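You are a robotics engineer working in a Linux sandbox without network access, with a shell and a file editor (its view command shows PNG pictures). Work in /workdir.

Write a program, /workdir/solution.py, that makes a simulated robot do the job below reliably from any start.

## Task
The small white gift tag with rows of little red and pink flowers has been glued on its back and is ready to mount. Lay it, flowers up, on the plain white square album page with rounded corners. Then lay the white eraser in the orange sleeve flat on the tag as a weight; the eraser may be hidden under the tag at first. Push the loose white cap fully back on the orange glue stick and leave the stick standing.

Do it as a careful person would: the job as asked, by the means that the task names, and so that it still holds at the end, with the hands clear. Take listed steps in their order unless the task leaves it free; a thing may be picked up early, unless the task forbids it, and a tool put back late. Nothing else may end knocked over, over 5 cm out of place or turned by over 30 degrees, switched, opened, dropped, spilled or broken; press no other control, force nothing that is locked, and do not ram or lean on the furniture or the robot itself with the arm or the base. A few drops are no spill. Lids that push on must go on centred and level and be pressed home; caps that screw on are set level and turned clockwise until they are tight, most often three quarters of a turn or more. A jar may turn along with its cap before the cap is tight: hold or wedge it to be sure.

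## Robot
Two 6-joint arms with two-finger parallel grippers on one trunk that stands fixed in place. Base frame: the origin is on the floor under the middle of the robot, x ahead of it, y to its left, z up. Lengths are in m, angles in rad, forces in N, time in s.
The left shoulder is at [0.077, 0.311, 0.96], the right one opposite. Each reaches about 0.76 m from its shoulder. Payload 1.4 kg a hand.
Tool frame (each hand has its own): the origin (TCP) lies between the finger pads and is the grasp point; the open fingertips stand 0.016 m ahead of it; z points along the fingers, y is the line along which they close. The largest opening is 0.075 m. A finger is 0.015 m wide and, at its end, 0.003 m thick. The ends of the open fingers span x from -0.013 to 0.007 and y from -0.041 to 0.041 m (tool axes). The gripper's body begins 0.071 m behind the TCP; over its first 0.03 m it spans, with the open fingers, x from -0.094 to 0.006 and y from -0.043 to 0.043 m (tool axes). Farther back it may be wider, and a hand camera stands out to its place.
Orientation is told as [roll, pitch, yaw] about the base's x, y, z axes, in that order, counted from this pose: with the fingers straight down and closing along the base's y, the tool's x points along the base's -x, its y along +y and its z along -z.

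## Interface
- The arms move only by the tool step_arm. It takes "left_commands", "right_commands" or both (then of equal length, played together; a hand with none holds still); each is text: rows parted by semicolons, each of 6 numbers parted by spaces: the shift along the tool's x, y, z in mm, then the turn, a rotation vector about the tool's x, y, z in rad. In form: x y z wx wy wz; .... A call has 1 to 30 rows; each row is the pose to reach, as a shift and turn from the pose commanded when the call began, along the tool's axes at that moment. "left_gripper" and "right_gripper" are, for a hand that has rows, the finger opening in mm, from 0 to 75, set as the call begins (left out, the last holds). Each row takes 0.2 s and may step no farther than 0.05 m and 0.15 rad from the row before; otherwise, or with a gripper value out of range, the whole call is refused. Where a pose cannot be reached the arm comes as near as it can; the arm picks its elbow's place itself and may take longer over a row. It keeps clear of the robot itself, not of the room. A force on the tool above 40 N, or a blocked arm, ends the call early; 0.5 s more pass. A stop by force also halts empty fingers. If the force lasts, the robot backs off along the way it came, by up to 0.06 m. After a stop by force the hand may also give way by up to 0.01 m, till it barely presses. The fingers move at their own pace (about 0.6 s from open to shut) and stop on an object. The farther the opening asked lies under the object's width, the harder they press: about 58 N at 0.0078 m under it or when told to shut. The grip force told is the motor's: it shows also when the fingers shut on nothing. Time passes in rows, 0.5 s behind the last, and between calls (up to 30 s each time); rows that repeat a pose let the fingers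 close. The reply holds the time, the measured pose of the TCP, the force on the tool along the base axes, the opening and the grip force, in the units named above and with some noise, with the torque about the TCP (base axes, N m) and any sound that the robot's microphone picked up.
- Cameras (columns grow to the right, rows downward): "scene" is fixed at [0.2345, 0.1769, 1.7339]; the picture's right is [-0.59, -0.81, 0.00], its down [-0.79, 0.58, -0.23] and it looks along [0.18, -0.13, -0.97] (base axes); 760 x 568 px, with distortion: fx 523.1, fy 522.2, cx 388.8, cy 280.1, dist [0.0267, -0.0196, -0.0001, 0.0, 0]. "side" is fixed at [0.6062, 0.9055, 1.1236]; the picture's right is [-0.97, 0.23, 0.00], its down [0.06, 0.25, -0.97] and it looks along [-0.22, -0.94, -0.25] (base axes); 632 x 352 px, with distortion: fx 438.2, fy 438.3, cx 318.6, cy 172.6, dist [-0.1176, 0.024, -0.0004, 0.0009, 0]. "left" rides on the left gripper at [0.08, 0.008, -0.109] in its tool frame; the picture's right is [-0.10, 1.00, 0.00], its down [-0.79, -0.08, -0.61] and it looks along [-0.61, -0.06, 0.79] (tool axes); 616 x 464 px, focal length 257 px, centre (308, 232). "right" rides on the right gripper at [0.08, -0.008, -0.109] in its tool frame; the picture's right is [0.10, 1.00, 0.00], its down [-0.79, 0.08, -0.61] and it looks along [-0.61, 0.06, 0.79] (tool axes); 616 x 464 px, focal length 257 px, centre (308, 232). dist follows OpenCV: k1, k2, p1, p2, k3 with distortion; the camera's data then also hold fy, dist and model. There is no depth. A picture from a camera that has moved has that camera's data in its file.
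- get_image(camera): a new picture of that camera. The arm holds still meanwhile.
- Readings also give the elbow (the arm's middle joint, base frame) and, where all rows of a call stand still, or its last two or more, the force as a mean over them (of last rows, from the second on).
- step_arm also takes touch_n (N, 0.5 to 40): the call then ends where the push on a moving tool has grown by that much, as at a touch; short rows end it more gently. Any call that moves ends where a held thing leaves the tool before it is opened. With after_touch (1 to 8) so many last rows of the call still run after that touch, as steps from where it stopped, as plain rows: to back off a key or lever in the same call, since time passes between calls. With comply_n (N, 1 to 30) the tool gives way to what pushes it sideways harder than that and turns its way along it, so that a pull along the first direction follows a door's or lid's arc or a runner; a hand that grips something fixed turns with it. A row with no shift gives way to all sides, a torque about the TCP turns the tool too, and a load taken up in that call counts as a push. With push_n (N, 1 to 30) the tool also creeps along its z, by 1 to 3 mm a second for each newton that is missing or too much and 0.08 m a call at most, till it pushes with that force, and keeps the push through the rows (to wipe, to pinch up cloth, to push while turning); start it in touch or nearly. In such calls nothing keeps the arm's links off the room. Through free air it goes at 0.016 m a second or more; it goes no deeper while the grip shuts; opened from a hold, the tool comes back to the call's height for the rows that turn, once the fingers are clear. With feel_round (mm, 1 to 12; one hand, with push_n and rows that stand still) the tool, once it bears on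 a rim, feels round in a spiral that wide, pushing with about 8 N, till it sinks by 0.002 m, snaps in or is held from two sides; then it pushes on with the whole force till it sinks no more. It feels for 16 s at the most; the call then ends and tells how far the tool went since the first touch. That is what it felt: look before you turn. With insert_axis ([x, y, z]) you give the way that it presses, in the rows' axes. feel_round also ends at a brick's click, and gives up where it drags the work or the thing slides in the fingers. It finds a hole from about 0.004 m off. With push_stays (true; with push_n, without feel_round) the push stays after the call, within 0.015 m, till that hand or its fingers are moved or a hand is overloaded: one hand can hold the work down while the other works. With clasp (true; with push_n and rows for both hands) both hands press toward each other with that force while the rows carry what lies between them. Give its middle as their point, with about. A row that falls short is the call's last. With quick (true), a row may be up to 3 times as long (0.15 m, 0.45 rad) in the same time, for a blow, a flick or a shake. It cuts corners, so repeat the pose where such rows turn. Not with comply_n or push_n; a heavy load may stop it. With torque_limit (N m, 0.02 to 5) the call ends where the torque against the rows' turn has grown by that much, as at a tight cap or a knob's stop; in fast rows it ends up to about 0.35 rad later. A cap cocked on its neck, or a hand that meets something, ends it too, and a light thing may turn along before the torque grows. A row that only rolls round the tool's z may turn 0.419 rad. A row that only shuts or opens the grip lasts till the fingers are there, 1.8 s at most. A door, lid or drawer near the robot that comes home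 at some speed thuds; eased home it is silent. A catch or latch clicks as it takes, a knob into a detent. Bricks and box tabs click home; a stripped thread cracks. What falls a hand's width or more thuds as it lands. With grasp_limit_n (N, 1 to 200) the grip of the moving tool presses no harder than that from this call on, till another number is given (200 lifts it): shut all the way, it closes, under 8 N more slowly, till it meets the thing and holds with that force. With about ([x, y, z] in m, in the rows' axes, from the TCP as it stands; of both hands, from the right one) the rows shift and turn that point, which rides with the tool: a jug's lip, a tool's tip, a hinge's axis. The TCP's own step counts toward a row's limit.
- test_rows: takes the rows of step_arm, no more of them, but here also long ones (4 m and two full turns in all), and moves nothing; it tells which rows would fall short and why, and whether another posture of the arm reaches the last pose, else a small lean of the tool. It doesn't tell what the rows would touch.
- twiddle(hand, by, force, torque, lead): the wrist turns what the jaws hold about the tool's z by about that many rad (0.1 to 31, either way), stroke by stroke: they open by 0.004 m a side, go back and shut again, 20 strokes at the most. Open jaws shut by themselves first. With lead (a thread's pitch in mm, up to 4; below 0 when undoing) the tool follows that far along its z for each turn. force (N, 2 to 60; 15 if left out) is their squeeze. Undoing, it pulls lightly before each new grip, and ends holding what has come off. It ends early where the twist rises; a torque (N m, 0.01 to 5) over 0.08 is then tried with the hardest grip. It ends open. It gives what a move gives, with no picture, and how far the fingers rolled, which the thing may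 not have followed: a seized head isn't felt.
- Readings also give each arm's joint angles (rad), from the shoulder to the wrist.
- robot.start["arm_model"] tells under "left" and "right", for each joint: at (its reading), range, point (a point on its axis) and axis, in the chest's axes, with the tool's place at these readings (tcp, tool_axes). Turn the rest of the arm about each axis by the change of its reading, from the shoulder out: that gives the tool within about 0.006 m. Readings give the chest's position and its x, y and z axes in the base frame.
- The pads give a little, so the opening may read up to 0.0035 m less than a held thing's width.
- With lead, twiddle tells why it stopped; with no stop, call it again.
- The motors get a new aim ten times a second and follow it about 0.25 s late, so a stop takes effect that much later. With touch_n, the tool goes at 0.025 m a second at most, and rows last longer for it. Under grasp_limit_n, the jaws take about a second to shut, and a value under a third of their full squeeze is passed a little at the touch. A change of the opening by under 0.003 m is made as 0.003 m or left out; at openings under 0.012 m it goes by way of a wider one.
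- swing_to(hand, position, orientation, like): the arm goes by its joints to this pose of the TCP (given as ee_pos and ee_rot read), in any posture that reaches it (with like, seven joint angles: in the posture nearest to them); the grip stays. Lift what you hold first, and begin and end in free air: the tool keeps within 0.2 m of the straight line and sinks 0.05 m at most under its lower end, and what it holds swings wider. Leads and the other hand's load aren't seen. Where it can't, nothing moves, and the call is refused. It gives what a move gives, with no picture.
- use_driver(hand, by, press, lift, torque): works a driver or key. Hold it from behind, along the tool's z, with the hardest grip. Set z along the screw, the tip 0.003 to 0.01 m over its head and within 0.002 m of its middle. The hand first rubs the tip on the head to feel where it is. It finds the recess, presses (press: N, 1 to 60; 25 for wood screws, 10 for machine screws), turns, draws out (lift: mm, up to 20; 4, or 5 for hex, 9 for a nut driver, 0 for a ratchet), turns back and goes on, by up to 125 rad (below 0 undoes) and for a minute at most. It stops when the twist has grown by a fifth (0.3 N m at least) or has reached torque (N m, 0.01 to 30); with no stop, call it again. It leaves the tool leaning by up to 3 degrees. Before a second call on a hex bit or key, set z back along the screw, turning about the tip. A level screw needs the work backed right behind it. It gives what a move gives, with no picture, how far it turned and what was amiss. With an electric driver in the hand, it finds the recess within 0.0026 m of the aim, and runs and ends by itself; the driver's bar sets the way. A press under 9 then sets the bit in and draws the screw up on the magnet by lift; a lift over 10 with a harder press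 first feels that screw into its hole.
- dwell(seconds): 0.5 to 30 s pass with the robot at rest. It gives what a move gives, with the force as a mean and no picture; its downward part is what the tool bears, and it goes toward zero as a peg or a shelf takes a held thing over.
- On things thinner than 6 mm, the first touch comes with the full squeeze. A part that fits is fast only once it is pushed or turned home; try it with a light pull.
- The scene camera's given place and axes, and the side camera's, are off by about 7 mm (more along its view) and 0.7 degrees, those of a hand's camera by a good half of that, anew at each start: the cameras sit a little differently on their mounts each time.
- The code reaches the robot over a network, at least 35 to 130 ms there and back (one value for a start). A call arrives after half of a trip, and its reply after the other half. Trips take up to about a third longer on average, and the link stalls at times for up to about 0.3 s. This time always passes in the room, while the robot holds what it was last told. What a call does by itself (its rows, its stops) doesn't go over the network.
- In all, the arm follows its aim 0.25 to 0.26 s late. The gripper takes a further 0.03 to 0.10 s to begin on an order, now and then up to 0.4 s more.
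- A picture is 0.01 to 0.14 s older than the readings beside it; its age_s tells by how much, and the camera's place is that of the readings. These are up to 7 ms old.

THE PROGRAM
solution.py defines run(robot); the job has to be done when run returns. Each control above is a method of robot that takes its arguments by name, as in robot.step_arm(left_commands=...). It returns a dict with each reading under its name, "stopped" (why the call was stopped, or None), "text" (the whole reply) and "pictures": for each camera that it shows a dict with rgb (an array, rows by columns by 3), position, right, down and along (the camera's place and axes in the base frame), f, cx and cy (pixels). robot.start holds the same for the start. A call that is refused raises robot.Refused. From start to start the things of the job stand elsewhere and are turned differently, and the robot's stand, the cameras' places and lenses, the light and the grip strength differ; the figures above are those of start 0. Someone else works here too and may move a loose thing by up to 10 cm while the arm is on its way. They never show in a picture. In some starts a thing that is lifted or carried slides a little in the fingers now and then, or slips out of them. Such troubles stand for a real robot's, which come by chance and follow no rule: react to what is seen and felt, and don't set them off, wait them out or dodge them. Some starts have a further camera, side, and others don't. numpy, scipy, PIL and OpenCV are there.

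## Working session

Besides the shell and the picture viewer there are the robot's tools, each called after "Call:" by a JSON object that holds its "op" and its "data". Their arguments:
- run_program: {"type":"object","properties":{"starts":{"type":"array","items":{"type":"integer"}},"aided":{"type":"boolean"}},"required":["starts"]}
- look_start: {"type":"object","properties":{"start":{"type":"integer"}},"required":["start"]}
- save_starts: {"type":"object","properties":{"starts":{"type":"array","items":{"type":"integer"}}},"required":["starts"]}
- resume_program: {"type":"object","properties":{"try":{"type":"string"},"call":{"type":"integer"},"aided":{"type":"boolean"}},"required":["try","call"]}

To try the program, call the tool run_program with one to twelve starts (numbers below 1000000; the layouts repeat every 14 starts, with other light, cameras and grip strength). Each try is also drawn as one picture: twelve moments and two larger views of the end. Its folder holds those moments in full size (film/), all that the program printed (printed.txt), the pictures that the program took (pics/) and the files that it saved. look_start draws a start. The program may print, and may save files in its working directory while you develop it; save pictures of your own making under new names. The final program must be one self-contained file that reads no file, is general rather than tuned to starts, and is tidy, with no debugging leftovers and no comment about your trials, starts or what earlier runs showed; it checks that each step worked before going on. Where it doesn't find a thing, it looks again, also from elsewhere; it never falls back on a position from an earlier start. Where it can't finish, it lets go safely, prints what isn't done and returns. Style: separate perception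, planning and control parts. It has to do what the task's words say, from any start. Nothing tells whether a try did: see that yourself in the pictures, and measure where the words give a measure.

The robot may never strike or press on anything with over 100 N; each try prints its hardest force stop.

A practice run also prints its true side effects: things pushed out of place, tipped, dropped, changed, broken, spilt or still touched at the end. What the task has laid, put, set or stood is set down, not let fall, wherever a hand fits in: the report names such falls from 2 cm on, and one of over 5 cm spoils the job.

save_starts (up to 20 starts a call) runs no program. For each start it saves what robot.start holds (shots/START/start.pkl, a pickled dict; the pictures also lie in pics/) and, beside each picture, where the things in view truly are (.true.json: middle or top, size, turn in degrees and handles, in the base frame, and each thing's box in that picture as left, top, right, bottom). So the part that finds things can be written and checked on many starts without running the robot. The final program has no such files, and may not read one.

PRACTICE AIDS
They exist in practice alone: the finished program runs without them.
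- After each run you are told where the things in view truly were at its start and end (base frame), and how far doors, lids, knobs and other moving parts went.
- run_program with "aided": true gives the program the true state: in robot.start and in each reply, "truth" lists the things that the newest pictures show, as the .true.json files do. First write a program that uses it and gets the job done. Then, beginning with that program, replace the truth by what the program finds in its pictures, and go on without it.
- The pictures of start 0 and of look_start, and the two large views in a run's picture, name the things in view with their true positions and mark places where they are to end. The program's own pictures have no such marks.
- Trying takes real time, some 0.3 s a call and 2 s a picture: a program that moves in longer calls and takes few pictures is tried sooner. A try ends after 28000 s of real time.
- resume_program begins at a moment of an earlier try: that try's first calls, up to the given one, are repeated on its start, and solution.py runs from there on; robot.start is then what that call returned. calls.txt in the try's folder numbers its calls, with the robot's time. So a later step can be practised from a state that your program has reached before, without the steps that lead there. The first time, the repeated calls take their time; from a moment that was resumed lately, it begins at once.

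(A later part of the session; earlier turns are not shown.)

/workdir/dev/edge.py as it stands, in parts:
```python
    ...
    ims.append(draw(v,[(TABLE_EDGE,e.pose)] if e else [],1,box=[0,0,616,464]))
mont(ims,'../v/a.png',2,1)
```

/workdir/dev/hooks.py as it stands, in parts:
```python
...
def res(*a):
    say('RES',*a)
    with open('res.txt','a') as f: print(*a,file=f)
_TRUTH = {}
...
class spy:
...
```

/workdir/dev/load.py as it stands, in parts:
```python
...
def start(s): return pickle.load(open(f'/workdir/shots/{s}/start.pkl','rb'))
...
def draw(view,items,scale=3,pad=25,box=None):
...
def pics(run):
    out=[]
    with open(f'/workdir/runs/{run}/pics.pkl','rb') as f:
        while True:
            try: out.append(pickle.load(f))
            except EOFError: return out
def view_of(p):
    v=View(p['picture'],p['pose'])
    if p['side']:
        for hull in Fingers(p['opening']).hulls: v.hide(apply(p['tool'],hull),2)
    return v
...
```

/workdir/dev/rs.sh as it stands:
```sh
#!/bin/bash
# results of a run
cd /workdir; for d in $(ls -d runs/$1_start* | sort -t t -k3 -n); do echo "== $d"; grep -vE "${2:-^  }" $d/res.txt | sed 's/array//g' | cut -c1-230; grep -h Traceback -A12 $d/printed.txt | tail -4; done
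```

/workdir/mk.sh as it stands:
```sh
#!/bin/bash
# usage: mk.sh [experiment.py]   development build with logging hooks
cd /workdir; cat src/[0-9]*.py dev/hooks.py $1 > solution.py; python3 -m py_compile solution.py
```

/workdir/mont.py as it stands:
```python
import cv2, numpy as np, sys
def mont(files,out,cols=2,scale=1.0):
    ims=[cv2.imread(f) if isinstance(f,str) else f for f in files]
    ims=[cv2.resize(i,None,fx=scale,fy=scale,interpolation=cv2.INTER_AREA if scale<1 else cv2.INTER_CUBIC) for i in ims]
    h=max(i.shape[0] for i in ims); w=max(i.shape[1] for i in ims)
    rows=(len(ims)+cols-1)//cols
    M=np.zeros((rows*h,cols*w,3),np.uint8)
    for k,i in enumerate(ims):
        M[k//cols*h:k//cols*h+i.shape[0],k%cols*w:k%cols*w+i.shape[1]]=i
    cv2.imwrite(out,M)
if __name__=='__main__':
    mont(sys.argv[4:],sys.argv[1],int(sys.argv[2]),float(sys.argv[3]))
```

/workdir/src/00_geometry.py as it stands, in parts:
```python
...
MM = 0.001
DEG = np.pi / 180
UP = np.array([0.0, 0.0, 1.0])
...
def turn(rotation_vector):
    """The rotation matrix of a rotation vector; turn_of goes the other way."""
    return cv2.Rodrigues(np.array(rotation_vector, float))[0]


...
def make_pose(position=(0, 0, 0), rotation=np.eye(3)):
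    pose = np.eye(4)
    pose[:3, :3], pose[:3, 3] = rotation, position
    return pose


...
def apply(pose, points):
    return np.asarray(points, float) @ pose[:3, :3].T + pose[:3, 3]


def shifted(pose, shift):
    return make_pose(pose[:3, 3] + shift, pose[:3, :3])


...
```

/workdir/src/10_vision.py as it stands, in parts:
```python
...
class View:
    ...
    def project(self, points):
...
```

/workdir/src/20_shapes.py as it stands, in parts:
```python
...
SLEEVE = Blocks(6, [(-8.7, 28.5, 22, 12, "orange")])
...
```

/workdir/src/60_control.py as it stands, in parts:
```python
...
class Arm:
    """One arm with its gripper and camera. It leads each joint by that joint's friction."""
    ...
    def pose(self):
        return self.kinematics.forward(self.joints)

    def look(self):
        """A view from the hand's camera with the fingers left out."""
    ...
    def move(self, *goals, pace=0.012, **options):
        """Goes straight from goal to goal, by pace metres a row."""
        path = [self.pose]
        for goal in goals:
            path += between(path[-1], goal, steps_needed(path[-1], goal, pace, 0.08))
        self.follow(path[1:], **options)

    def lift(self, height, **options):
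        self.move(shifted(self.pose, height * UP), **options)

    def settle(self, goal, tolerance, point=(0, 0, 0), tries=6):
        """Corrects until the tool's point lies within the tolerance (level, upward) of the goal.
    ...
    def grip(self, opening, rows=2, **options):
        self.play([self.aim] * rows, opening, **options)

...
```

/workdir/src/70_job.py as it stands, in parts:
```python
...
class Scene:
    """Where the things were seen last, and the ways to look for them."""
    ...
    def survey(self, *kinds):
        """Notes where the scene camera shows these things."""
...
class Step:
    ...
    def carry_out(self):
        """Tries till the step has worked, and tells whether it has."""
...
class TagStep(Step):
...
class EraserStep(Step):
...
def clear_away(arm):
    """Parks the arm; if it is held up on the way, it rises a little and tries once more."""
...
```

Call:
{"op": "run_program", "data": {"starts": [1,3,8,12], "aided": true}}

```text
start 1: the program ran to its end; ended at 89 s after 80 calls; force stops 0; side effects: tag floral on the floor; tag floral was dropped, not set down; picture: runs/057_start1/film.png
truly, at the start (base frame, m): floral tag middle [0.499, 0.26, 0.772], turned -90.0 degrees; album page middle [0.464, -0.014, 0.76], turned -2.0 degrees; eraser middle [0.5, 0.26, 0.766], turned -90.0 degrees; glue stick middle [0.477, -0.237, 0.803], turned -41.0 degrees; glue stick cap middle [0.44, -0.15, 0.777], turned -90.0 degrees; glue core middle [0.477, -0.237, 0.823], slid to -0.0 (shut 0.0, open 0.012); glue stick knob middle [0.477, -0.237, 0.764], turned to -0.0 degrees (shut 0.0, open 720.0)
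truly, at the end (base frame, m): floral tag middle [0.23, 0.127, 0.0], turned -55.0 degrees; album page middle [0.464, -0.015, 0.76], turned -2.0 degrees; eraser middle [0.468, -0.018, 0.766], turned -90.0 degrees; glue stick middle [0.477, -0.237, 0.803], turned -41.0 degrees; glue stick cap middle [0.44, -0.15, 0.777], turned -90.0 degrees; glue stick knob middle [0.477, -0.237, 0.764], turned to -0.0 degrees (shut 0.0, open 720.0); glue core middle [0.477, -0.237, 0.823], slid to -0.0 (shut 0.0, open 0.012); pear card middle [0.775, -0.118, 0.776], turned 23.0 degrees; bone folder middle [0.786, -0.061, 0.765], turned -174.0 degrees; sewing clip middle [0.767, 0.152, 0.765], turned 4.0 degrees; glue bottle middle [0.801, 0.114, 0.782], turned 146.0 degrees; clip jaw middle [0.769, 0.152, 0.768], turned to 2.0 degrees (shut 0.0, open 32.0); offcut card middle [0.779, -0.171, 0.76], turned 19.0 degrees; booklet cover middle [0.814, 0.142, 0.764], turned to -0.0 degrees (shut 0.0, open 178.0); booklet middle [0.814, 0.143, 0.763], turned -78.0 degrees; cutting mat middle [0.85, 0.1, 0.761], turned -90.0 degrees
truly, parts that move: glue core slides from 0 (shut) to 12 (open) mm: -0 at the start, -0 to -0 on the way, -0 at the end; glue stick knob turns from 0 (shut) to 720 (open) degrees: -0 at the start, -0 to -0 on the way, -0 at the end; tag end turns from 0 (shut) to 80 (open) degrees: 0 at the start, 0 to 0 on the way, 0 at the end; clip jaw turns from 0 (shut) to 32 (open) degrees: 2 at the start, 2 to 2 on the way, 2 at the end; tin lid turns from 0 (shut) to 115 (open) degrees: -0 at the start, -0 to -0 on the way, -0 at the end; booklet cover turns from 0 (shut) to 178 (open) degrees: -0 at the start, -0 to -0 on the way, -0 at the end; tag end turns from 0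 (shut) to 80 (open) degrees: -0 at the start, -0 to -0 on the way, -0 at the end

start 3: the program ran to its end; ended at 188 s after 202 calls; force stops 0; side effects: eraser is still touched; eraser doesn't lie flat; picture: runs/057_start3/film.png
truly, at the start (base frame, m): floral tag middle [0.499, 0.26, 0.772], turned -90.0 degrees; album page middle [0.531, 0.076, 0.76], turned 136.0 degrees; eraser middle [0.5, 0.26, 0.766], turned -90.0 degrees; glue stick middle [0.544, -0.124, 0.803], turned -104.0 degrees; glue stick cap middle [0.44, -0.15, 0.777], turned -90.0 degrees; glue core middle [0.544, -0.124, 0.823], slid to -0.0 (shut 0.0, open 0.012); glue stick knob middle [0.544, -0.124, 0.764], turned to -0.0 degrees (shut 0.0, open 720.0)
truly, at the end (base frame, m): floral tag middle [0.533, 0.076, 0.761], turned -135.0 degrees; album page middle [0.531, 0.076, 0.76], turned 136.0 degrees; eraser middle [0.53, 0.076, 0.77], turned -136.0 degrees; glue stick middle [0.544, -0.124, 0.803], turned -104.0 degrees; glue stick knob middle [0.544, -0.124, 0.764], turned to -0.0 degrees (shut 0.0, open 720.0); glue core middle [0.544, -0.124, 0.823], slid to -0.0 (shut 0.0, open 0.012); glue stick cap middle [0.44, -0.15, 0.777], turned -90.0 degrees; sewing clip middle [0.767, 0.152, 0.765], turned 4.0 degrees; clip jaw middle [0.769, 0.152, 0.768], turned to 2.0 degrees (shut 0.0, open 32.0); glue bottle middle [0.801, 0.114, 0.782], turned 146.0 degrees; booklet cover middle [0.814, 0.142, 0.764], turned to -0.0 degrees (shut 0.0, open 178.0); booklet middle [0.814, 0.143, 0.763], turned -78.0 degrees; bone folder middle [0.786, -0.061, 0.765], turned -174.0 degrees; pear card middle [0.775, -0.118, 0.776], turned 23.0 degrees; floral-backed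 gift tag middle [0.83, 0.166, 0.765], turned -177.0 degrees; cutting mat middle [0.85, 0.1, 0.761], turned -90.0 degrees
truly, parts that move: glue core slides from 0 (shut) to 12 (open) mm: -0 at the start, -0 to -0 on the way, -0 at the end; glue stick knob turns from 0 (shut) to 720 (open) degrees: -0 at the start, -0 to -0 on the way, -0 at the end; clip jaw turns from 0 (shut) to 32 (open) degrees: 2 at the start, 2 to 2 on the way, 2 at the end; tag end turns from 0 (shut) to 80 (open) degrees: 0 at the start, 0 to 0 on the way, -0 at the end; tin lid turns from 0 (shut) to 115 (open) degrees: -0 at the start, -0 to -0 on the way, -0 at the end; booklet cover turns from 0 (shut) to 178 (open) degrees: -0 at the start, -0 to -0 on the way, -0 at the end; tag end turns from 0 (shut) to 80 (open) degrees: 0 at the start, 0 to 0 on the way, 0 at the end; tag end turns from 0 (shut) to 80 (open) degrees: -0 at the start, -0 to -0 on the way, -0 at the end

start 8: the program ran to its end; ended at 161 s after 162 calls; force stops 0; side effects: eraser is still touched; eraser doesn't lie flat; picture: runs/057_start8/film.png
truly, at the start (base frame, m): floral tag middle [0.549, 0.21, 0.772], turned -90.0 degrees; album page middle [0.571, 0.095, 0.76], turned 118.0 degrees; eraser middle [0.55, 0.21, 0.766], turned -90.0 degrees; glue stick middle [0.464, -0.254, 0.803], turned 128.0 degrees; glue core middle [0.464, -0.254, 0.823], slid to -0.0 (shut 0.0, open 0.012); glue stick knob middle [0.464, -0.254, 0.764], turned to -0.0 degrees (shut 0.0, open 720.0); glue stick cap middle [0.49, -0.2, 0.777], turned -90.0 degrees
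truly, at the end (base frame, m): floral tag middle [0.573, 0.098, 0.76], turned -61.0 degrees; album page middle [0.572, 0.094, 0.761], turned 118.0 degrees; eraser middle [0.573, 0.095, 0.769], turned -62.0 degrees; glue stick middle [0.464, -0.254, 0.803], turned 128.0 degrees; sewing clip middle [0.817, 0.102, 0.765], turned 4.0 degrees; clip jaw middle [0.819, 0.102, 0.768], turned to 2.0 degrees (shut 0.0, open 32.0); glue bottle middle [0.851, 0.064, 0.782], turned 146.0 degrees; booklet middle [0.864, 0.093, 0.763], turned -78.0 degrees; booklet cover middle [0.864, 0.092, 0.764], turned to -0.0 degrees (shut 0.0, open 178.0); glue stick cap middle [0.49, -0.2, 0.777], turned -90.0 degrees; floral-backed gift tag middle [0.88, 0.116, 0.765], turned -177.0 degrees; tag end middle [0.88, 0.141, 0.766], turned to -0.0 degrees (shut 0.0, open 80.0); cutting mat middle [0.9, 0.05, 0.761], turned -90.0 degrees; bone folder middle [0.836, -0.111, 0.765], turned -174.0 degrees; clip jaw middle [0.909, 0.083, 0.768], turned to 2.1 degrees (shut 0.0, open 32.0); tin lid middle [0.851, 0.292, 0.774], turned to -0.0 degrees (shut 0.0, open 115.0)
truly, parts that move: glue core slides from 0 (shut) to 12 (open) mm: -0 at the start, -0 to -0 on the way, -0 at the end; glue stick knob turns from 0 (shut) to 720 (open) degrees: -0 at the start, -0 to -0 on the way, -0 at the end; clip jaw turns from 0 (shut) to 32 (open) degrees: 2 at the start, 2 to 2 on the way, 2 at the end; tag end turns from 0 (shut) to 80 (open) degrees: 0 at the start, 0 to 0 on the way, 0 at the end; tin lid turns from 0 (shut) to 115 (open) degrees: -0 at the start, -0 to -0 on the way, -0 at the end; booklet cover turns from 0 (shut) to 178 (open) degrees: -0 at the start, -0 to -0 on the way, -0 at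 the end; tag end turns from 0 (shut) to 80 (open) degrees: -0 at the start, -0 to -0 on the way, -0 at the end; tag end turns from 0 (shut) to 80 (open) degrees: -0 at the start, -0 to -0 on the way, -0 at the end

start 12: the program ran to its end; ended at 287 s after 302 calls; force stops 0; side effects: tag floral is still touched; page is still touched; eraser is still touched; eraser doesn't lie flat; picture: runs/057_start12/film.png
truly, at the start (base frame, m): floral tag middle [0.549, 0.21, 0.772], turned -90.0 degrees; album page middle [0.674, -0.007, 0.76], turned -150.0 degrees; eraser middle [0.55, 0.21, 0.766], turned -90.0 degrees; glue stick middle [0.543, -0.143, 0.803], turned -72.0 degrees; glue stick cap middle [0.49, -0.2, 0.777], turned -90.0 degrees; glue core middle [0.543, -0.143, 0.823], slid to -0.0 (shut 0.0, open 0.012); glue stick knob middle [0.543, -0.143, 0.764], turned to -0.0 degrees (shut 0.0, open 720.0)
truly, at the end (base frame, m): floral tag middle [0.681, -0.012, 0.761], turned -138.0 degrees; album page middle [0.681, -0.011, 0.76], turned -149.0 degrees; eraser middle [0.662, 0.0, 0.768], turned -125.0 degrees; glue stick middle [0.543, -0.143, 0.803], turned -72.0 degrees; sewing clip middle [0.817, 0.102, 0.765], turned 4.0 degrees; glue bottle middle [0.851, 0.064, 0.782], turned 146.0 degrees; glue stick knob middle [0.543, -0.143, 0.764], turned to -0.0 degrees (shut 0.0, open 720.0); clip jaw middle [0.819, 0.102, 0.768], turned to 2.0 degrees (shut 0.0, open 32.0); glue core middle [0.543, -0.143, 0.823], slid to -0.0 (shut 0.0, open 0.012); bone folder middle [0.836, -0.111, 0.765], turned -174.0 degrees; booklet cover middle [0.864, 0.092, 0.764], turned to -0.0 degrees (shut 0.0, open 178.0); booklet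 middle [0.864, 0.093, 0.763], turned -78.0 degrees; pear card middle [0.825, -0.168, 0.776], turned 23.0 degrees; cutting mat middle [0.9, 0.05, 0.761], turned -90.0 degrees; floral-backed gift tag middle [0.88, 0.116, 0.765], turned -177.0 degrees; tag end middle [0.88, 0.141, 0.766], turned to -0.0 degrees (shut 0.0, open 80.0)
truly, parts that move: glue core slides from 0 (shut) to 12 (open) mm: -0 at the start, -0 to -0 on the way, -0 at the end; glue stick knob turns from 0 (shut) to 720 (open) degrees: -0 at the start, -0 to -0 on the way, -0 at the end; clip jaw turns from 0 (shut) to 32 (open) degrees: 2 at the start, 2 to 2 on the way, 2 at the end; tag end turns from 0 (shut) to 80 (open) degrees: 0 at the start, 0 to 0 on the way, 0 at the end; tin lid turns from 0 (shut) to 115 (open) degrees: -0 at the start, -0 to -0 on the way, -0 at the end; booklet cover turns from 0 (shut) to 178 (open) degrees: -0 at the start, -0 to -0 on the way, -0 at the end; tag end turns from 0 (shut) to 80 (open) degrees: -0 at the start, -0 to -0 on the way, -0 at the end; tag end turns from 0 (shut) to 80 (open) degrees: 0 at the start, 0 to 0 on the way, -0 at the end
```

```bash
cd /workdir; dev/rs.sh 057 '^  (seat|over|eraser z|capped)|^END' | sed "s/[(),']//g"
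```

```text
== runs/057_start1
tag on page [ 5.16 -3.69] 1 true [ 5. -1.  1.] -93.0 -2.0
mode 0 [tag 761 0 page 760 0 eraser 767 2]
 drop 4 eraser 769 2 [tag 761 0 page 760 0 eraser 767 0]
 drop 7 eraser 772 0 [tag 761 0 page 760 0 eraser 767 0]
 drop 10 eraser 777 0 [tag 0 0 page 760 0 eraser 766 0]
== runs/057_start3
tag on page [ 0.27 -1.87] -1 true [2. 0. 1.] -135.0 136.0
TROUBLE the eraser has moved tag[53376761]-135/0 page[53176760]136/0 eraser[480306766]-88/0 stick[544-124803]-104/0 cap[440-150777]-90/0
mode 0 [tag 761 0 page 760 0 eraser 767 1]
 drop 4 eraser 768 1 [tag 761 0 page 760 0 eraser 767 0]
 drop 7 eraser 773 0 [tag 761 0 page 760 0 eraser 767 0]
 drop 10 eraser 777 0 [tag 761 0 page 760 0 eraser 767 0]
 drop 14 eraser 780 1 [tag 761 0 page 760 0 eraser 767 0]
 drop 19 eraser 783 0 [tag 761 0 page 760 0 eraser 767 0]
 press 0 0.5 [tag 761 0 page 760 0 eraser 767 0] [tag 761 0 page 760 0 eraser 770 0]
 press 0 1 [tag 761 0 page 760 0 eraser 767 0] [tag 761 0 page 760 0 eraser 771 0]
 press 0 1.5 [tag 761 0 page 760 0 eraser 767 0] [tag 761 0 page 760 0 eraser 767 0]
 press 0 2 [tag 761 0 page 760 0 eraser 767 0] [tag 761 0 page 760 0 eraser 768 0]
 press 0 3 [tag 761 0 page 760 0 eraser 767 0] [tag 761 0 page 760 0 eraser 768 1]
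 press 0 4 [tag 761 0 page 760 0 eraser 767 0] [tag 761 0 page 760 0 eraser 767 0]
 press 0 6 [tag 761 0 page 760 0 eraser 767 0] [tag 761 0 page 760 0 eraser 767 1]
 press 8 0.5 [tag 761 0 page 760 0 eraser 768 8] [tag 761 0 page 760 0 eraser 768 9]
 press 8 1 [tag 761 0 page 760 0 eraser 768 8] [tag 761 0 page 760 0 eraser 768 8]
 press 8 1.5 [tag 761 0 page 760 0 eraser 768 8] [tag 761 0 page 760 0 eraser 768 8]
 press 8 2 [tag 761 0 page 760 0 eraser 768 8] [tag 761 0 page 760 0 eraser 771 8]
 press 8 3 [tag 761 0 page 760 0 eraser 768 8] [tag 761 0 page 760 0 eraser 770 8]
 press 8 4 [tag 761 0 page 760 0 eraser 768 8] [tag 761 0 page 760 0 eraser 769 8]
 press 8 6 [tag 761 0 page 760 0 eraser 768 8] [tag 761 0 page 760 0 eraser 768 8]
== runs/057_start8
tag on page [2.61 1.87] 1 true [1. 4. 1.] -61.0 118.0
mode 0 [tag 761 0 page 760 0 eraser 767 2]
 drop 4 eraser 769 2 [tag 761 0 page 760 0 eraser 767 0]
 drop 7 eraser 771 0 [tag 761 0 page 760 0 eraser 767 0]
 drop 10 eraser 774 0 [tag 761 0 page 760 0 eraser 767 0]
 drop 14 eraser 780 0 [tag 761 0 page 760 0 eraser 767 0]
 drop 19 eraser 784 0 [tag 761 0 page 760 0 eraser 767 0]
 press 0 0.5 [tag 761 0 page 760 0 eraser 767 0] [tag 761 0 page 760 0 eraser 767 0]
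 press 0 1 [tag 761 0 page 760 0 eraser 767 0] [tag 761 0 page 760 0 eraser 768 0]
 press 0 1.5 [tag 761 0 page 760 0 eraser 767 0] [tag 761 0 page 760 0 eraser 767 0]
 press 0 2 [tag 761 0 page 760 0 eraser 767 0] [tag 761 0 page 760 0 eraser 768 1]
 press 0 3 [tag 761 0 page 760 0 eraser 767 0] [tag 761 0 page 760 0 eraser 767 0]
 press 0 4 [tag 761 0 page 760 0 eraser 767 0] [tag 761 0 page 760 0 eraser 767 1]
 press 0 6 [tag 761 0 page 760 0 eraser 767 0] [tag 761 0 page 760 0 eraser 767 1]
 press 8 0.5 [tag 760 0 page 761 0 eraser 768 8] [tag 760 0 page 761 0 eraser 769 8]
== runs/057_start12
tag on page [-1.11 -2.  ] 14 true [ 0. -1.  1.] -138.0 -150.0
mode 2 [tag 761 0 page 760 0 eraser 767 1]
 drop 4 eraser 771 1 [tag 761 0 page 760 0 eraser 767 0]
 drop 7 eraser 772 0 [tag 761 0 page 760 0 eraser 767 0]
 drop 10 eraser 775 0 [tag 761 0 page 760 0 eraser 767 0]
 drop 14 eraser 778 1 [tag 761 0 page 760 0 eraser 767 0]
 drop 19 eraser 783 0 [tag 761 0 page 760 0 eraser 767 0]
 press 0 0.5 [tag 761 0 page 760 0 eraser 767 0] [tag 761 0 page 760 0 eraser 767 0]
 press 0 1 [tag 761 0 page 760 0 eraser 767 1] [tag 761 0 page 760 0 eraser 768 1]
 press 0 1.5 [tag 761 0 page 760 0 eraser 767 0] [tag 761 0 page 760 0 eraser 767 0]
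 press 0 2 [tag 761 0 page 760 0 eraser 767 0] [tag 761 0 page 760 0 eraser 768 1]
 press 0 3 [tag 761 0 page 760 0 eraser 767 1] [tag 761 0 page 760 0 eraser 771 1]
 press 0 4 [tag 761 0 page 760 0 eraser 767 0] [tag 761 0 page 760 0 eraser 767 1]
 press 0 6 [tag 761 0 page 760 0 eraser 766 0] [tag 761 0 page 760 0 eraser 767 0]
  rests
TROUBLE the left hand does not get to its place tag[674-8761]-138/0 page[674-7760]-150/0 eraser[668-9767]-124/0 stick[543-143803]-72/0 cap[490-200777]-90/0
mode 2 [tag 761 0 page 760 0 eraser 767 0]
 drop 4 eraser 771 0 [tag 761 0 page 760 0 eraser 767 0]
 drop 7 eraser 773 0 [tag 761 0 page 760 0 eraser 766 0]
 drop 10 eraser 770 1 [tag 761 0 page 760 0 eraser 766 0]
 drop 14 eraser 780 0 [tag 761 0 page 760 0 eraser 766 0]
  rests
 drop 19 eraser 785 1 [tag 761 0 page 760 0 eraser 766 0]
 press 0 0.5 [tag 761 0 page 760 0 eraser 767 1] [tag 761 0 page 760 0 eraser 768 1]
 press 0 1 [tag 761 0 page 760 0 eraser 767 1] [tag 761 0 page 760 0 eraser 767 1]
 press 0 1.5 [tag 761 0 page 760 0 eraser 767 1] [tag 761 0 page 760 0 eraser 767 1]
 press 0 2 [tag 761 0 page 760 0 eraser 767 1] [tag 761 0 page 760 0 eraser 767 2]
 press 0 3 [tag 761 0 page 760 0 eraser 767 1] [tag 761 0 page 760 0 eraser 767 1]
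 press 0 4 [tag 761 0 page 760 0 eraser 767 1] [tag 761 0 page 760 0 eraser 767 1]
 press 0 6 [tag 761 0 page 760 0 eraser 767 1] [tag 761 0 page 760 0 eraser 767 1]
 press 8 0.5 [tag 761 0 page 760 0 eraser 768 8] [tag 761 0 page 760 0 eraser 769 9]
 press 8 1 [tag 761 0 page 760 0 eraser 768 8] [tag 761 0 page 760 0 eraser 768 8]
 press 8 1.5 [tag 761 0 page 760 0 eraser 768 8] [tag 761 0 page 760 0 eraser 768 8]
 press 8 2 [tag 761 0 page 760 0 eraser 768 8] [tag 761 0 page 760 0 eraser 769 9]
 press 8 3 [tag 761 0 page 760 0 eraser 768 8] [tag 761 0 page 760 0 eraser 777 8]
 press 8 4 [tag 761 0 page 760 0 eraser 768 9] [tag 761 0 page 760 0 eraser 768 9]
 press 8 6 [tag 761 0 page 760 0 eraser 768 9] [tag 761 0 page 760 0 eraser 768 8]
```

```bash
cd /workdir/dev; cat > tilt.py <<'E'
from load import *
out=[]
for d in sorted(glob.glob('/workdir/runs/0[2-5]*_start*')):
    r=os.path.basename(d)
    if not os.path.exists(d+'/pics.pkl') or r[:3] in('057',): continue
    try: P=pics(r)
    except Exception as e: continue
    row=[]
    for k,p in enumerate(P):
        t=p.get('truth',{}).get('eraser')
        if p['side']=='left' and p.get('load') is not None and t and p['opening']>.05 and p['opening']<.07:
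            dip=np.arcsin(-p['tool'][2,2])/DEG; est=np.arccos((p['tool']@p['load'])[2,2])/DEG
            row.append((k,round(dip),t['tilt'],round(est)))
            out.append((r,k,p))
    if row and max(x[2] for x in row)>2: print(r,row)
print(len(out),len({o[0] for o in out}))
pickle.dump(out,open('/tmp/held.pkl','wb'))
E
python3 tilt.py
```

```text
035_start16 [(15, 62, 0, 2), (16, 61, 3, 0), (17, 61, 3, 1)]
036_start18 [(13, 42, 1, 2), (14, 42, 5, 0), (15, 38, 1, 1)]
036_start21 [(13, 62, 0, 2), (14, 61, 3, 0), (15, 63, 2, 1)]
036_start27 [(15, 62, 0, 2), (16, 61, 1, 1), (17, 59, 3, 0)]
036_start29 [(13, 62, 0, 2), (14, 61, 2, 1), (15, 60, 3, 1)]
038_start11 [(16, 62, 0, 2), (17, 61, 1, 1), (18, 59, 3, 0)]
043_start108 [(13, 62, 0, 2), (14, 60, 5, 0), (15, 62, 4, 1)]
056_start40 [(13, 37, 1, 1), (14, 37, 9, 0), (15, 38, 10, 1)]
056_start41 [(13, 62, 0, 2), (14, 61, 1, 0), (15, 59, 3, 0)]
056_start49 [(15, 62, 0, 2), (16, 60, 4, 0), (17, 62, 2, 0)]
123 39
```

```bash
cd /workdir/dev; cat > held.py <<'E'
from load import *
H=pickle.load(open('/tmp/held.pkl','rb'))
ims=[]
for r,k,p in H:
    if (r,k) not in [('056_start40',13),('056_start40',14),('056_start40',15),('036_start18',14),('043_start108',13),('043_start108',14),('056_start49',16),('056_start41',15),('035_start16',17)]: continue
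    v=view_of(p); e=p['tool']@p['load']; c=v.project(apply(e,[.005,0,.006]))
    im=draw(v,[(SLEEVE,e)],3,box=np.r_[c-[72,40],c+[72,40]]).copy(); im=(255*(im/255.)**.6).astype('uint8'); cv2.putText(im,f"{r} {k} {p['truth']['eraser']['tilt']}",(5,15),0,.5,(0,255,0),1); ims.append(im)
mont(ims,'../v/a.png',3,1)
E
python3 held.py
```

```text
(no output)
```

View /workdir/v/a.png

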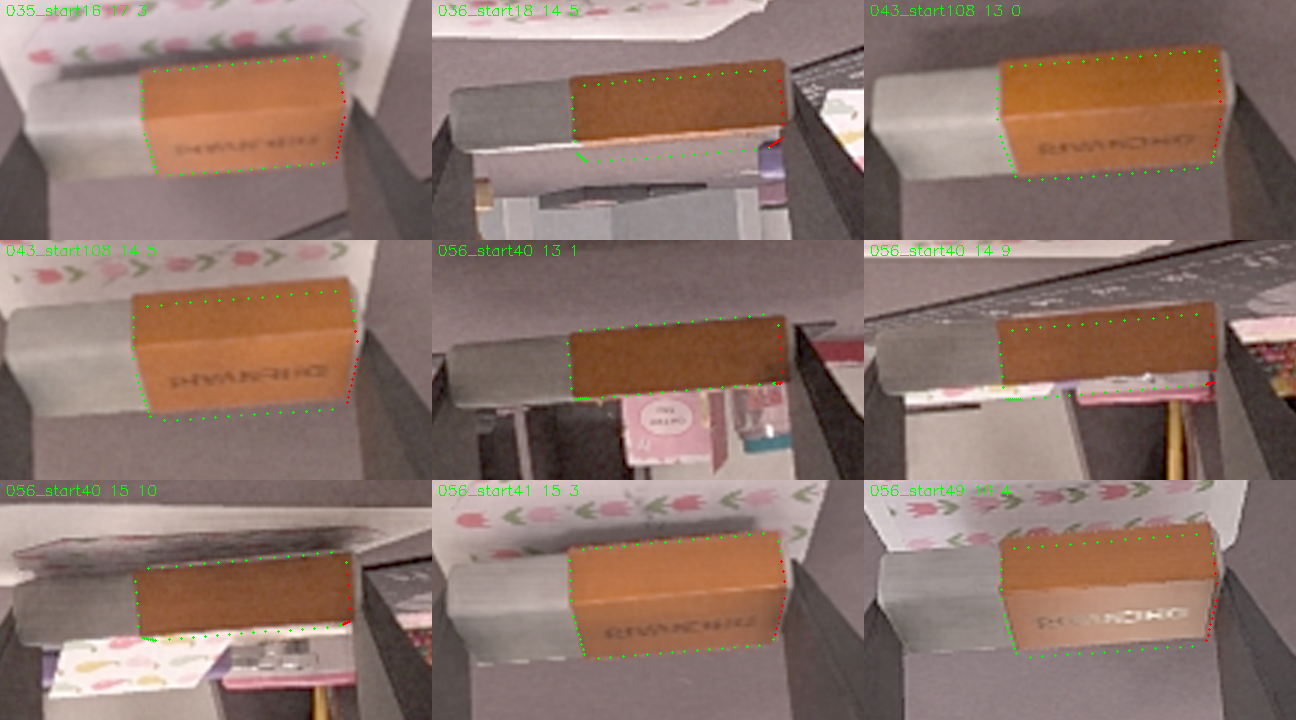

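```bash
cd /workdir; cat > dev/x16.py <<'E'

# which way of setting the eraser down harms the tag
MODES=['dropT','softT','drop','hardT']; N=28
def flipped(): return _TRUTH['floral tag']['centre'][2] < _TRUTH['album page']['centre'][2]
def er(): return np.array(_TRUTH['eraser']['centre'])
def release(s):
    arm=s.arm; rng=np.random.default_rng(int(abs(arm.robot.start['left_ee_pos'][0])*1e4)); pt=apply(arm.load,6*MM*UP)
    arm.look(); base=shifted(arm.pose,(0.7668-er()[2])*UP); home=er(); c=apply(base,pt); arm.grip(68*MM,3); arm.look()
    for n in range(N):
        mode=MODES[n%len(MODES)]
        arm.settle(shifted(base,(er()-home)*[1,1,0]+.5*MM*UP),(1.5*MM,1*MM),tries=3); arm.grip(0,6,grasp_limit_n=15)
        tilt=9 if 'T' in mode else 0
        R=turn(base[:3,1]*tilt*DEG*np.sign(turn(base[:3,1]*.1)[2]@-base[:3,2]+base[2,2])); pose=make_pose(c-R@base[:3,:3]@pt+tilt*.19*MM*UP,R@base[:3,:3])
        side=np.r_[rng.normal(0,2*MM,2),0]
        arm.lift(9*MM,pace=.004); arm.move(shifted(pose,8*MM*UP+side),hold=1); h=None
        if 'drop' in mode:
            arm.settle(shifted(pose,(3 if tilt else 4.5)*MM*UP),(3*MM,1*MM),tries=3)
        else:
            if 'soft' in mode: arm.grip(0,3,grasp_limit_n=1.5)
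            arm.move(shifted(pose,-1.5*MM*UP),pace=.005)
        h=(apply(arm.pose,pt)[2]-apply(pose,pt)[2])/MM; g=arm.raw['left_grip_force']
        arm.grip(68*MM,3); arm.look()
        res('T',mode,'%.1f'%h,g,round(np.arcsin(-pose[2,2])/DEG),'FLIP' if flipped() else 'ok',(er()/MM).round())
        if flipped(): break
    raise SystemExit
EraserStep.release=release
def run(robot):
    robot = spy(robot)
    scene, left, right = Scene(robot), Arm(robot, "left"), Arm(robot, "right")
    clear_away(right); t=TagStep(scene, left); t.carry_out(); EraserStep.TRIES=3
    with suppress(SystemExit): EraserStep(scene,left,t.laid).carry_out()
    left.lift(.1); clear_away(left); scene.survey()
E
./mk.sh dev/x16.py
```

```text
(no output)
```

Call:
{"op": "run_program", "data": {"starts": [1,3,8,5,9,13], "aided": true}}

```text
start 1: the program ran to its end; ended at 339 s after 295 calls; force stops 0; side effects: none; picture: runs/058_start1/film.png
truly, at the start (base frame, m): floral tag middle [0.499, 0.26, 0.772], turned -90.0 degrees; album page middle [0.464, -0.014, 0.76], turned -2.0 degrees; eraser middle [0.5, 0.26, 0.766], turned -90.0 degrees; glue stick middle [0.477, -0.237, 0.803], turned -41.0 degrees; glue stick cap middle [0.44, -0.15, 0.777], turned -90.0 degrees; glue core middle [0.477, -0.237, 0.823], slid to -0.0 (shut 0.0, open 0.012); glue stick knob middle [0.477, -0.237, 0.764], turned to -0.0 degrees (shut 0.0, open 720.0)
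truly, at the end (base frame, m): floral tag middle [0.468, -0.002, 0.761], turned -96.0 degrees; album page middle [0.464, -0.004, 0.76], turned -2.0 degrees; eraser middle [0.465, -0.014, 0.766], turned -94.0 degrees; glue stick middle [0.477, -0.237, 0.803], turned -41.0 degrees; glue core middle [0.477, -0.237, 0.823], slid to -0.0 (shut 0.0, open 0.012); glue stick knob middle [0.477, -0.237, 0.764], turned to -0.0 degrees (shut 0.0, open 720.0); glue stick cap middle [0.44, -0.15, 0.777], turned -90.0 degrees
truly, parts that move: glue core slides from 0 (shut) to 12 (open) mm: -0 at the start, -0 to -0 on the way, -0 at the end; glue stick knob turns from 0 (shut) to 720 (open) degrees: -0 at the start, -0 to -0 on the way, -0 at the end; tag end turns from 0 (shut) to 80 (open) degrees: 0 at the start, 0 to 0 on the way, 0 at the end; clip jaw turns from 0 (shut) to 32 (open) degrees: 2 at the start, 2 to 2 on the way, 2 at the end; tin lid turns from 0 (shut) to 115 (open) degrees: -0 at the start, -0 to -0 on the way, -0 at the end; booklet cover turns from 0 (shut) to 178 (open) degrees: -0 at the start, -0 to -0 on the way, -0 at the end; tag end turns from 0 (shut) to 80 (open) degrees: 0 at the start, 0 to 0 on the way, 0 at the end; tag end turns from 0 (shut) to 80 (open) degrees: -0 at the start, -0 to -0 on the way, -0 at the end

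start 3: the program ran to its end; ended at 140 s after 125 calls; force stops 0; side effects: none; picture: runs/058_start3/film.png
truly, at the start (base frame, m): floral tag middle [0.499, 0.26, 0.772], turned -90.0 degrees; album page middle [0.531, 0.076, 0.76], turned 136.0 degrees; eraser middle [0.5, 0.26, 0.766], turned -90.0 degrees; glue stick middle [0.544, -0.124, 0.803], turned -104.0 degrees; glue stick cap middle [0.44, -0.15, 0.777], turned -90.0 degrees; glue core middle [0.544, -0.124, 0.823], slid to -0.0 (shut 0.0, open 0.012); glue stick knob middle [0.544, -0.124, 0.764], turned to -0.0 degrees (shut 0.0, open 720.0)
truly, at the end (base frame, m): floral tag middle [0.535, 0.07, 0.76], turned -136.0 degrees; album page middle [0.532, 0.074, 0.761], turned 135.0 degrees; eraser middle [0.535, 0.071, 0.767], turned -136.0 degrees; glue stick middle [0.544, -0.124, 0.803], turned -104.0 degrees; glue stick cap middle [0.44, -0.15, 0.777], turned -90.0 degrees
truly, parts that move: glue core slides from 0 (shut) to 12 (open) mm: -0 at the start, -0 to -0 on the way, -0 at the end; glue stick knob turns from 0 (shut) to 720 (open) degrees: -0 at the start, -0 to -0 on the way, -0 at the end; clip jaw turns from 0 (shut) to 32 (open) degrees: 2 at the start, 2 to 2 on the way, 2 at the end; tag end turns from 0 (shut) to 80 (open) degrees: 0 at the start, 0 to 0 on the way, -0 at the end; tin lid turns from 0 (shut) to 115 (open) degrees: -0 at the start, -0 to -0 on the way, -0 at the end; booklet cover turns from 0 (shut) to 178 (open) degrees: -0 at the start, -0 to -0 on the way, -0 at the end; tag end turns from 0 (shut) to 80 (open) degrees: 0 at the start, 0 to 0 on the way, 0 at the end; tag end turns from 0 (shut) to 80 (open) degrees: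 -0 at the start, -0 to -0 on the way, -0 at the end

start 8: the program ran to its end; ended at 346 s after 298 calls; force stops 0; side effects: none; picture: runs/058_start8/film.png
truly, at the start (base frame, m): floral tag middle [0.549, 0.21, 0.772], turned -90.0 degrees; album page middle [0.571, 0.095, 0.76], turned 118.0 degrees; eraser middle [0.55, 0.21, 0.766], turned -90.0 degrees; glue stick middle [0.464, -0.254, 0.803], turned 128.0 degrees; glue core middle [0.464, -0.254, 0.823], slid to -0.0 (shut 0.0, open 0.012); glue stick knob middle [0.464, -0.254, 0.764], turned to -0.0 degrees (shut 0.0, open 720.0); glue stick cap middle [0.49, -0.2, 0.777], turned -90.0 degrees
truly, at the end (base frame, m): floral tag middle [0.574, 0.098, 0.761], turned -59.0 degrees; album page middle [0.574, 0.093, 0.76], turned 120.0 degrees; eraser middle [0.572, 0.095, 0.767], turned -62.0 degrees; glue stick middle [0.464, -0.254, 0.803], turned 128.0 degrees; glue core middle [0.464, -0.254, 0.823], slid to -0.0 (shut 0.0, open 0.012); glue stick knob middle [0.464, -0.254, 0.764], turned to -0.0 degrees (shut 0.0, open 720.0); glue stick cap middle [0.49, -0.2, 0.777], turned -90.0 degrees
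truly, parts that move: glue core slides from 0 (shut) to 12 (open) mm: -0 at the start, -0 to -0 on the way, -0 at the end; glue stick knob turns from 0 (shut) to 720 (open) degrees: -0 at the start, -0 to -0 on the way, -0 at the end; clip jaw turns from 0 (shut) to 32 (open) degrees: 2 at the start, 2 to 2 on the way, 2 at the end; tag end turns from 0 (shut) to 80 (open) degrees: 0 at the start, 0 to 0 on the way, 0 at the end; tin lid turns from 0 (shut) to 115 (open) degrees: -0 at the start, -0 to -0 on the way, -0 at the end; booklet cover turns from 0 (shut) to 178 (open) degrees: -0 at the start, -0 to -0 on the way, -0 at the end; tag end turns from 0 (shut) to 80 (open) degrees: -0 at the start, -0 to -0 on the way, -0 at the end; tag end turns from 0 (shut) to 80 (open) degrees: -0 at the start, -0 to -0 on the way, -0 at the end

start 5: the program ran to its end; ended at 367 s after 303 calls; force stops 0; side effects: none; picture: runs/058_start5/film.png
truly, at the start (base frame, m): floral tag middle [0.499, 0.21, 0.772], turned -90.0 degrees; album page middle [0.452, 0.008, 0.76], turned 45.0 degrees; eraser middle [0.5, 0.21, 0.766], turned -90.0 degrees; glue stick middle [0.591, -0.196, 0.803], turned 0.0 degrees; glue stick cap middle [0.44, -0.2, 0.777], turned -90.0 degrees; glue core middle [0.591, -0.196, 0.823], slid to -0.0 (shut 0.0, open 0.012); glue stick knob middle [0.591, -0.196, 0.764], turned to -0.0 degrees (shut 0.0, open 720.0)
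truly, at the end (base frame, m): floral tag middle [0.445, 0.0, 0.761], turned -139.0 degrees; album page middle [0.445, 0.002, 0.76], turned 43.0 degrees; eraser middle [0.448, 0.006, 0.767], turned -134.0 degrees; glue stick middle [0.591, -0.196, 0.803], turned 0.0 degrees; glue stick cap middle [0.44, -0.2, 0.777], turned -90.0 degrees
truly, parts that move: glue core slides from 0 (shut) to 12 (open) mm: -0 at the start, -0 to -0 on the way, -0 at the end; glue stick knob turns from 0 (shut) to 720 (open) degrees: -0 at the start, -0 to -0 on the way, -0 at the end; clip jaw turns from 0 (shut) to 32 (open) degrees: 2 at the start, 2 to 2 on the way, 2 at the end; tag end turns from 0 (shut) to 80 (open) degrees: 0 at the start, 0 to 0 on the way, 0 at the end; tin lid turns from 0 (shut) to 115 (open) degrees: -0 at the start, -0 to -0 on the way, -0 at the end; booklet cover turns from 0 (shut) to 178 (open) degrees: -0 at the start, -0 to -0 on the way, -0 at the end; tag end turns from 0 (shut) to 80 (open) degrees: -0 at the start, -0 to -0 on the way, -0 at the end; tag end turns from 0 (shut) to 80 (open) degrees: 0 at the start, 0 to 0 on the way, 0 at the end

start 9: the program ran to its end; ended at 326 s after 292 calls; force stops 0; side effects: none; picture: runs/058_start9/film.png
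truly, at the start (base frame, m): floral tag middle [0.449, 0.26, 0.772], turned -90.0 degrees; album page middle [0.499, 0.016, 0.76], turned 67.0 degrees; eraser middle [0.45, 0.26, 0.766], turned -90.0 degrees; glue stick middle [0.445, -0.126, 0.803], turned -148.0 degrees; glue core middle [0.445, -0.126, 0.823], slid to -0.0 (shut 0.0, open 0.012); glue stick cap middle [0.39, -0.15, 0.777], turned -90.0 degrees; glue stick knob middle [0.445, -0.126, 0.764], turned to -0.0 degrees (shut 0.0, open 720.0); plain gift tag middle [0.633, 0.465, 0.76], turned 121.0 degrees; tag end middle [0.656, 0.479, 0.76], turned to 0.0 degrees (shut 0.0, open 80.0)
truly, at the end (base frame, m): floral tag middle [0.503, 0.016, 0.761], turned -112.0 degrees; album page middle [0.499, 0.018, 0.76], turned 69.0 degrees; eraser middle [0.5, 0.01, 0.767], turned -113.0 degrees; glue stick middle [0.445, -0.126, 0.803], turned -148.0 degrees; glue stick cap middle [0.39, -0.15, 0.777], turned -90.0 degrees; glue core middle [0.445, -0.126, 0.823], slid to -0.0 (shut 0.0, open 0.012); rubber stamp middle [0.65, -0.46, 0.792], turned -80.0 degrees; glue stick knob middle [0.445, -0.126, 0.764], turned to -0.0 degrees (shut 0.0, open 720.0)
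truly, parts that move: glue core slides from 0 (shut) to 12 (open) mm: -0 at the start, -0 to -0 on the way, -0 at the end; glue stick knob turns from 0 (shut) to 720 (open) degrees: -0 at the start, -0 to -0 on the way, -0 at the end; tag end turns from 0 (shut) to 80 (open) degrees: 0 at the start, 0 to 0 on the way, 0 at the end; clip jaw turns from 0 (shut) to 32 (open) degrees: 2 at the start, 2 to 2 on the way, 2 at the end; tag end turns from 0 (shut) to 80 (open) degrees: 0 at the start, 0 to 0 on the way, 0 at the end; tin lid turns from 0 (shut) to 115 (open) degrees: -0 at the start, -0 to -0 on the way, -0 at the end; booklet cover turns from 0 (shut) to 178 (open) degrees: -0 at the start, -0 to -0 on the way, -0 at the end; tag end turns from 0 (shut) to 80 (open) degrees: -0 at the start, -0 to -0 on the way, -0 at the end

start 13: the program ran to its end; ended at 120 s after 110 calls; force stops 0; side effects: none; picture: runs/058_start13/film.png
truly, at the start (base frame, m): floral tag middle [0.499, 0.21, 0.772], turned -90.0 degrees; album page middle [0.559, 0.062, 0.76], turned -159.0 degrees; eraser middle [0.5, 0.21, 0.766], turned -90.0 degrees; glue stick middle [0.61, -0.207, 0.803], turned -128.0 degrees; glue stick cap middle [0.44, -0.2, 0.777], turned -90.0 degrees; glue core middle [0.61, -0.207, 0.823], slid to -0.0 (shut 0.0, open 0.012); glue stick knob middle [0.61, -0.207, 0.764], turned to -0.0 degrees (shut 0.0, open 720.0)
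truly, at the end (base frame, m): floral tag middle [0.56, 0.068, 0.76], turned -69.0 degrees; album page middle [0.558, 0.063, 0.761], turned -159.0 degrees; eraser middle [0.563, 0.065, 0.767], turned -69.0 degrees; glue stick middle [0.61, -0.207, 0.803], turned -128.0 degrees; glue stick cap middle [0.44, -0.2, 0.777], turned -90.0 degrees
truly, parts that move: glue core slides from 0 (shut) to 12 (open) mm: -0 at the start, -0 to -0 on the way, -0 at the end; glue stick knob turns from 0 (shut) to 720 (open) degrees: -0 at the start, -0 to -0 on the way, -0 at the end; tag end turns from 0 (shut) to 80 (open) degrees: 0 at the start, 0 to 0 on the way, 0 at the end; clip jaw turns from 0 (shut) to 32 (open) degrees: 2 at the start, 2 to 2 on the way, 2 at the end; tin lid turns from 0 (shut) to 115 (open) degrees: -0 at the start, -0 to -0 on the way, -0 at the end; booklet cover turns from 0 (shut) to 178 (open) degrees: -0 at the start, -0 to -0 on the way, -0 at the end; tag end turns from 0 (shut) to 80 (open) degrees: -0 at the start, -0 to -0 on the way, -0 at the end; tag end turns from 0 (shut) to 80 (open) degrees: 0 at the start, 0 to 0 on the way, 0 at the end
```

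```bash
cd /workdir; cat > dev/cnt.sh <<'E'
cat runs/$1_start*/res.txt | grep '^T ' | awk '{n[$2]++; h[$2]+=$3; if($6=="FLIP"){f[$2]++; print}} END{for(m in n) print m,n[m],"flips",f[m]+0,"mean h",h[m]/n[m]}'; grep -h TROUBLE runs/$1_start*/res.txt | cut -c1-100
E
bash dev/cnt.sh 058; head -12 runs/058_start1/res.txt
```

```text
T softT 5.0 4.7 70 FLIP [563.  65. 767.]
T hardT 4.9 10.3 70 FLIP [535.  71. 767.]
softT 32 flips 1 mean h -0.43125
hardT 31 flips 1 mean h -0.603226
drop 31 flips 0 mean h 4.35484
dropT 32 flips 0 mean h 2.5
TROUBLE the eraser has moved tag[572,100,761]-61/0 page[571,95,760]118/0 eraser[554,292,766]-90/0 st
tag on page [ 3.33 -1.04] -2 ('true', array([4., 1., 1.]), -96.0, -2.0)
  eraser z [ 1.41  2.77 25.72] (array([ 2.,  2., 25.]),)
  eraser z [ 2.6  -0.03 14.45] (array([ 3., -1., 14.]),)
T dropT 2.6 12.0 70 ok [467. -16. 767.]
T softT -0.9 4.9 70 ok [467. -16. 767.]
T drop 3.8 13.8 61 ok [465. -12. 767.]
T hardT -0.5 11.7 70 ok [467. -17. 767.]
T dropT 3.3 11.2 70 ok [466. -15. 767.]
T softT -1.5 5.6 70 ok [465. -14. 767.]
T drop 4.5 13.8 61 ok [467. -15. 767.]
T hardT -0.5 10.8 70 ok [465. -16. 767.]
T dropT 0.8 11.2 70 ok [466. -14. 767.]
```

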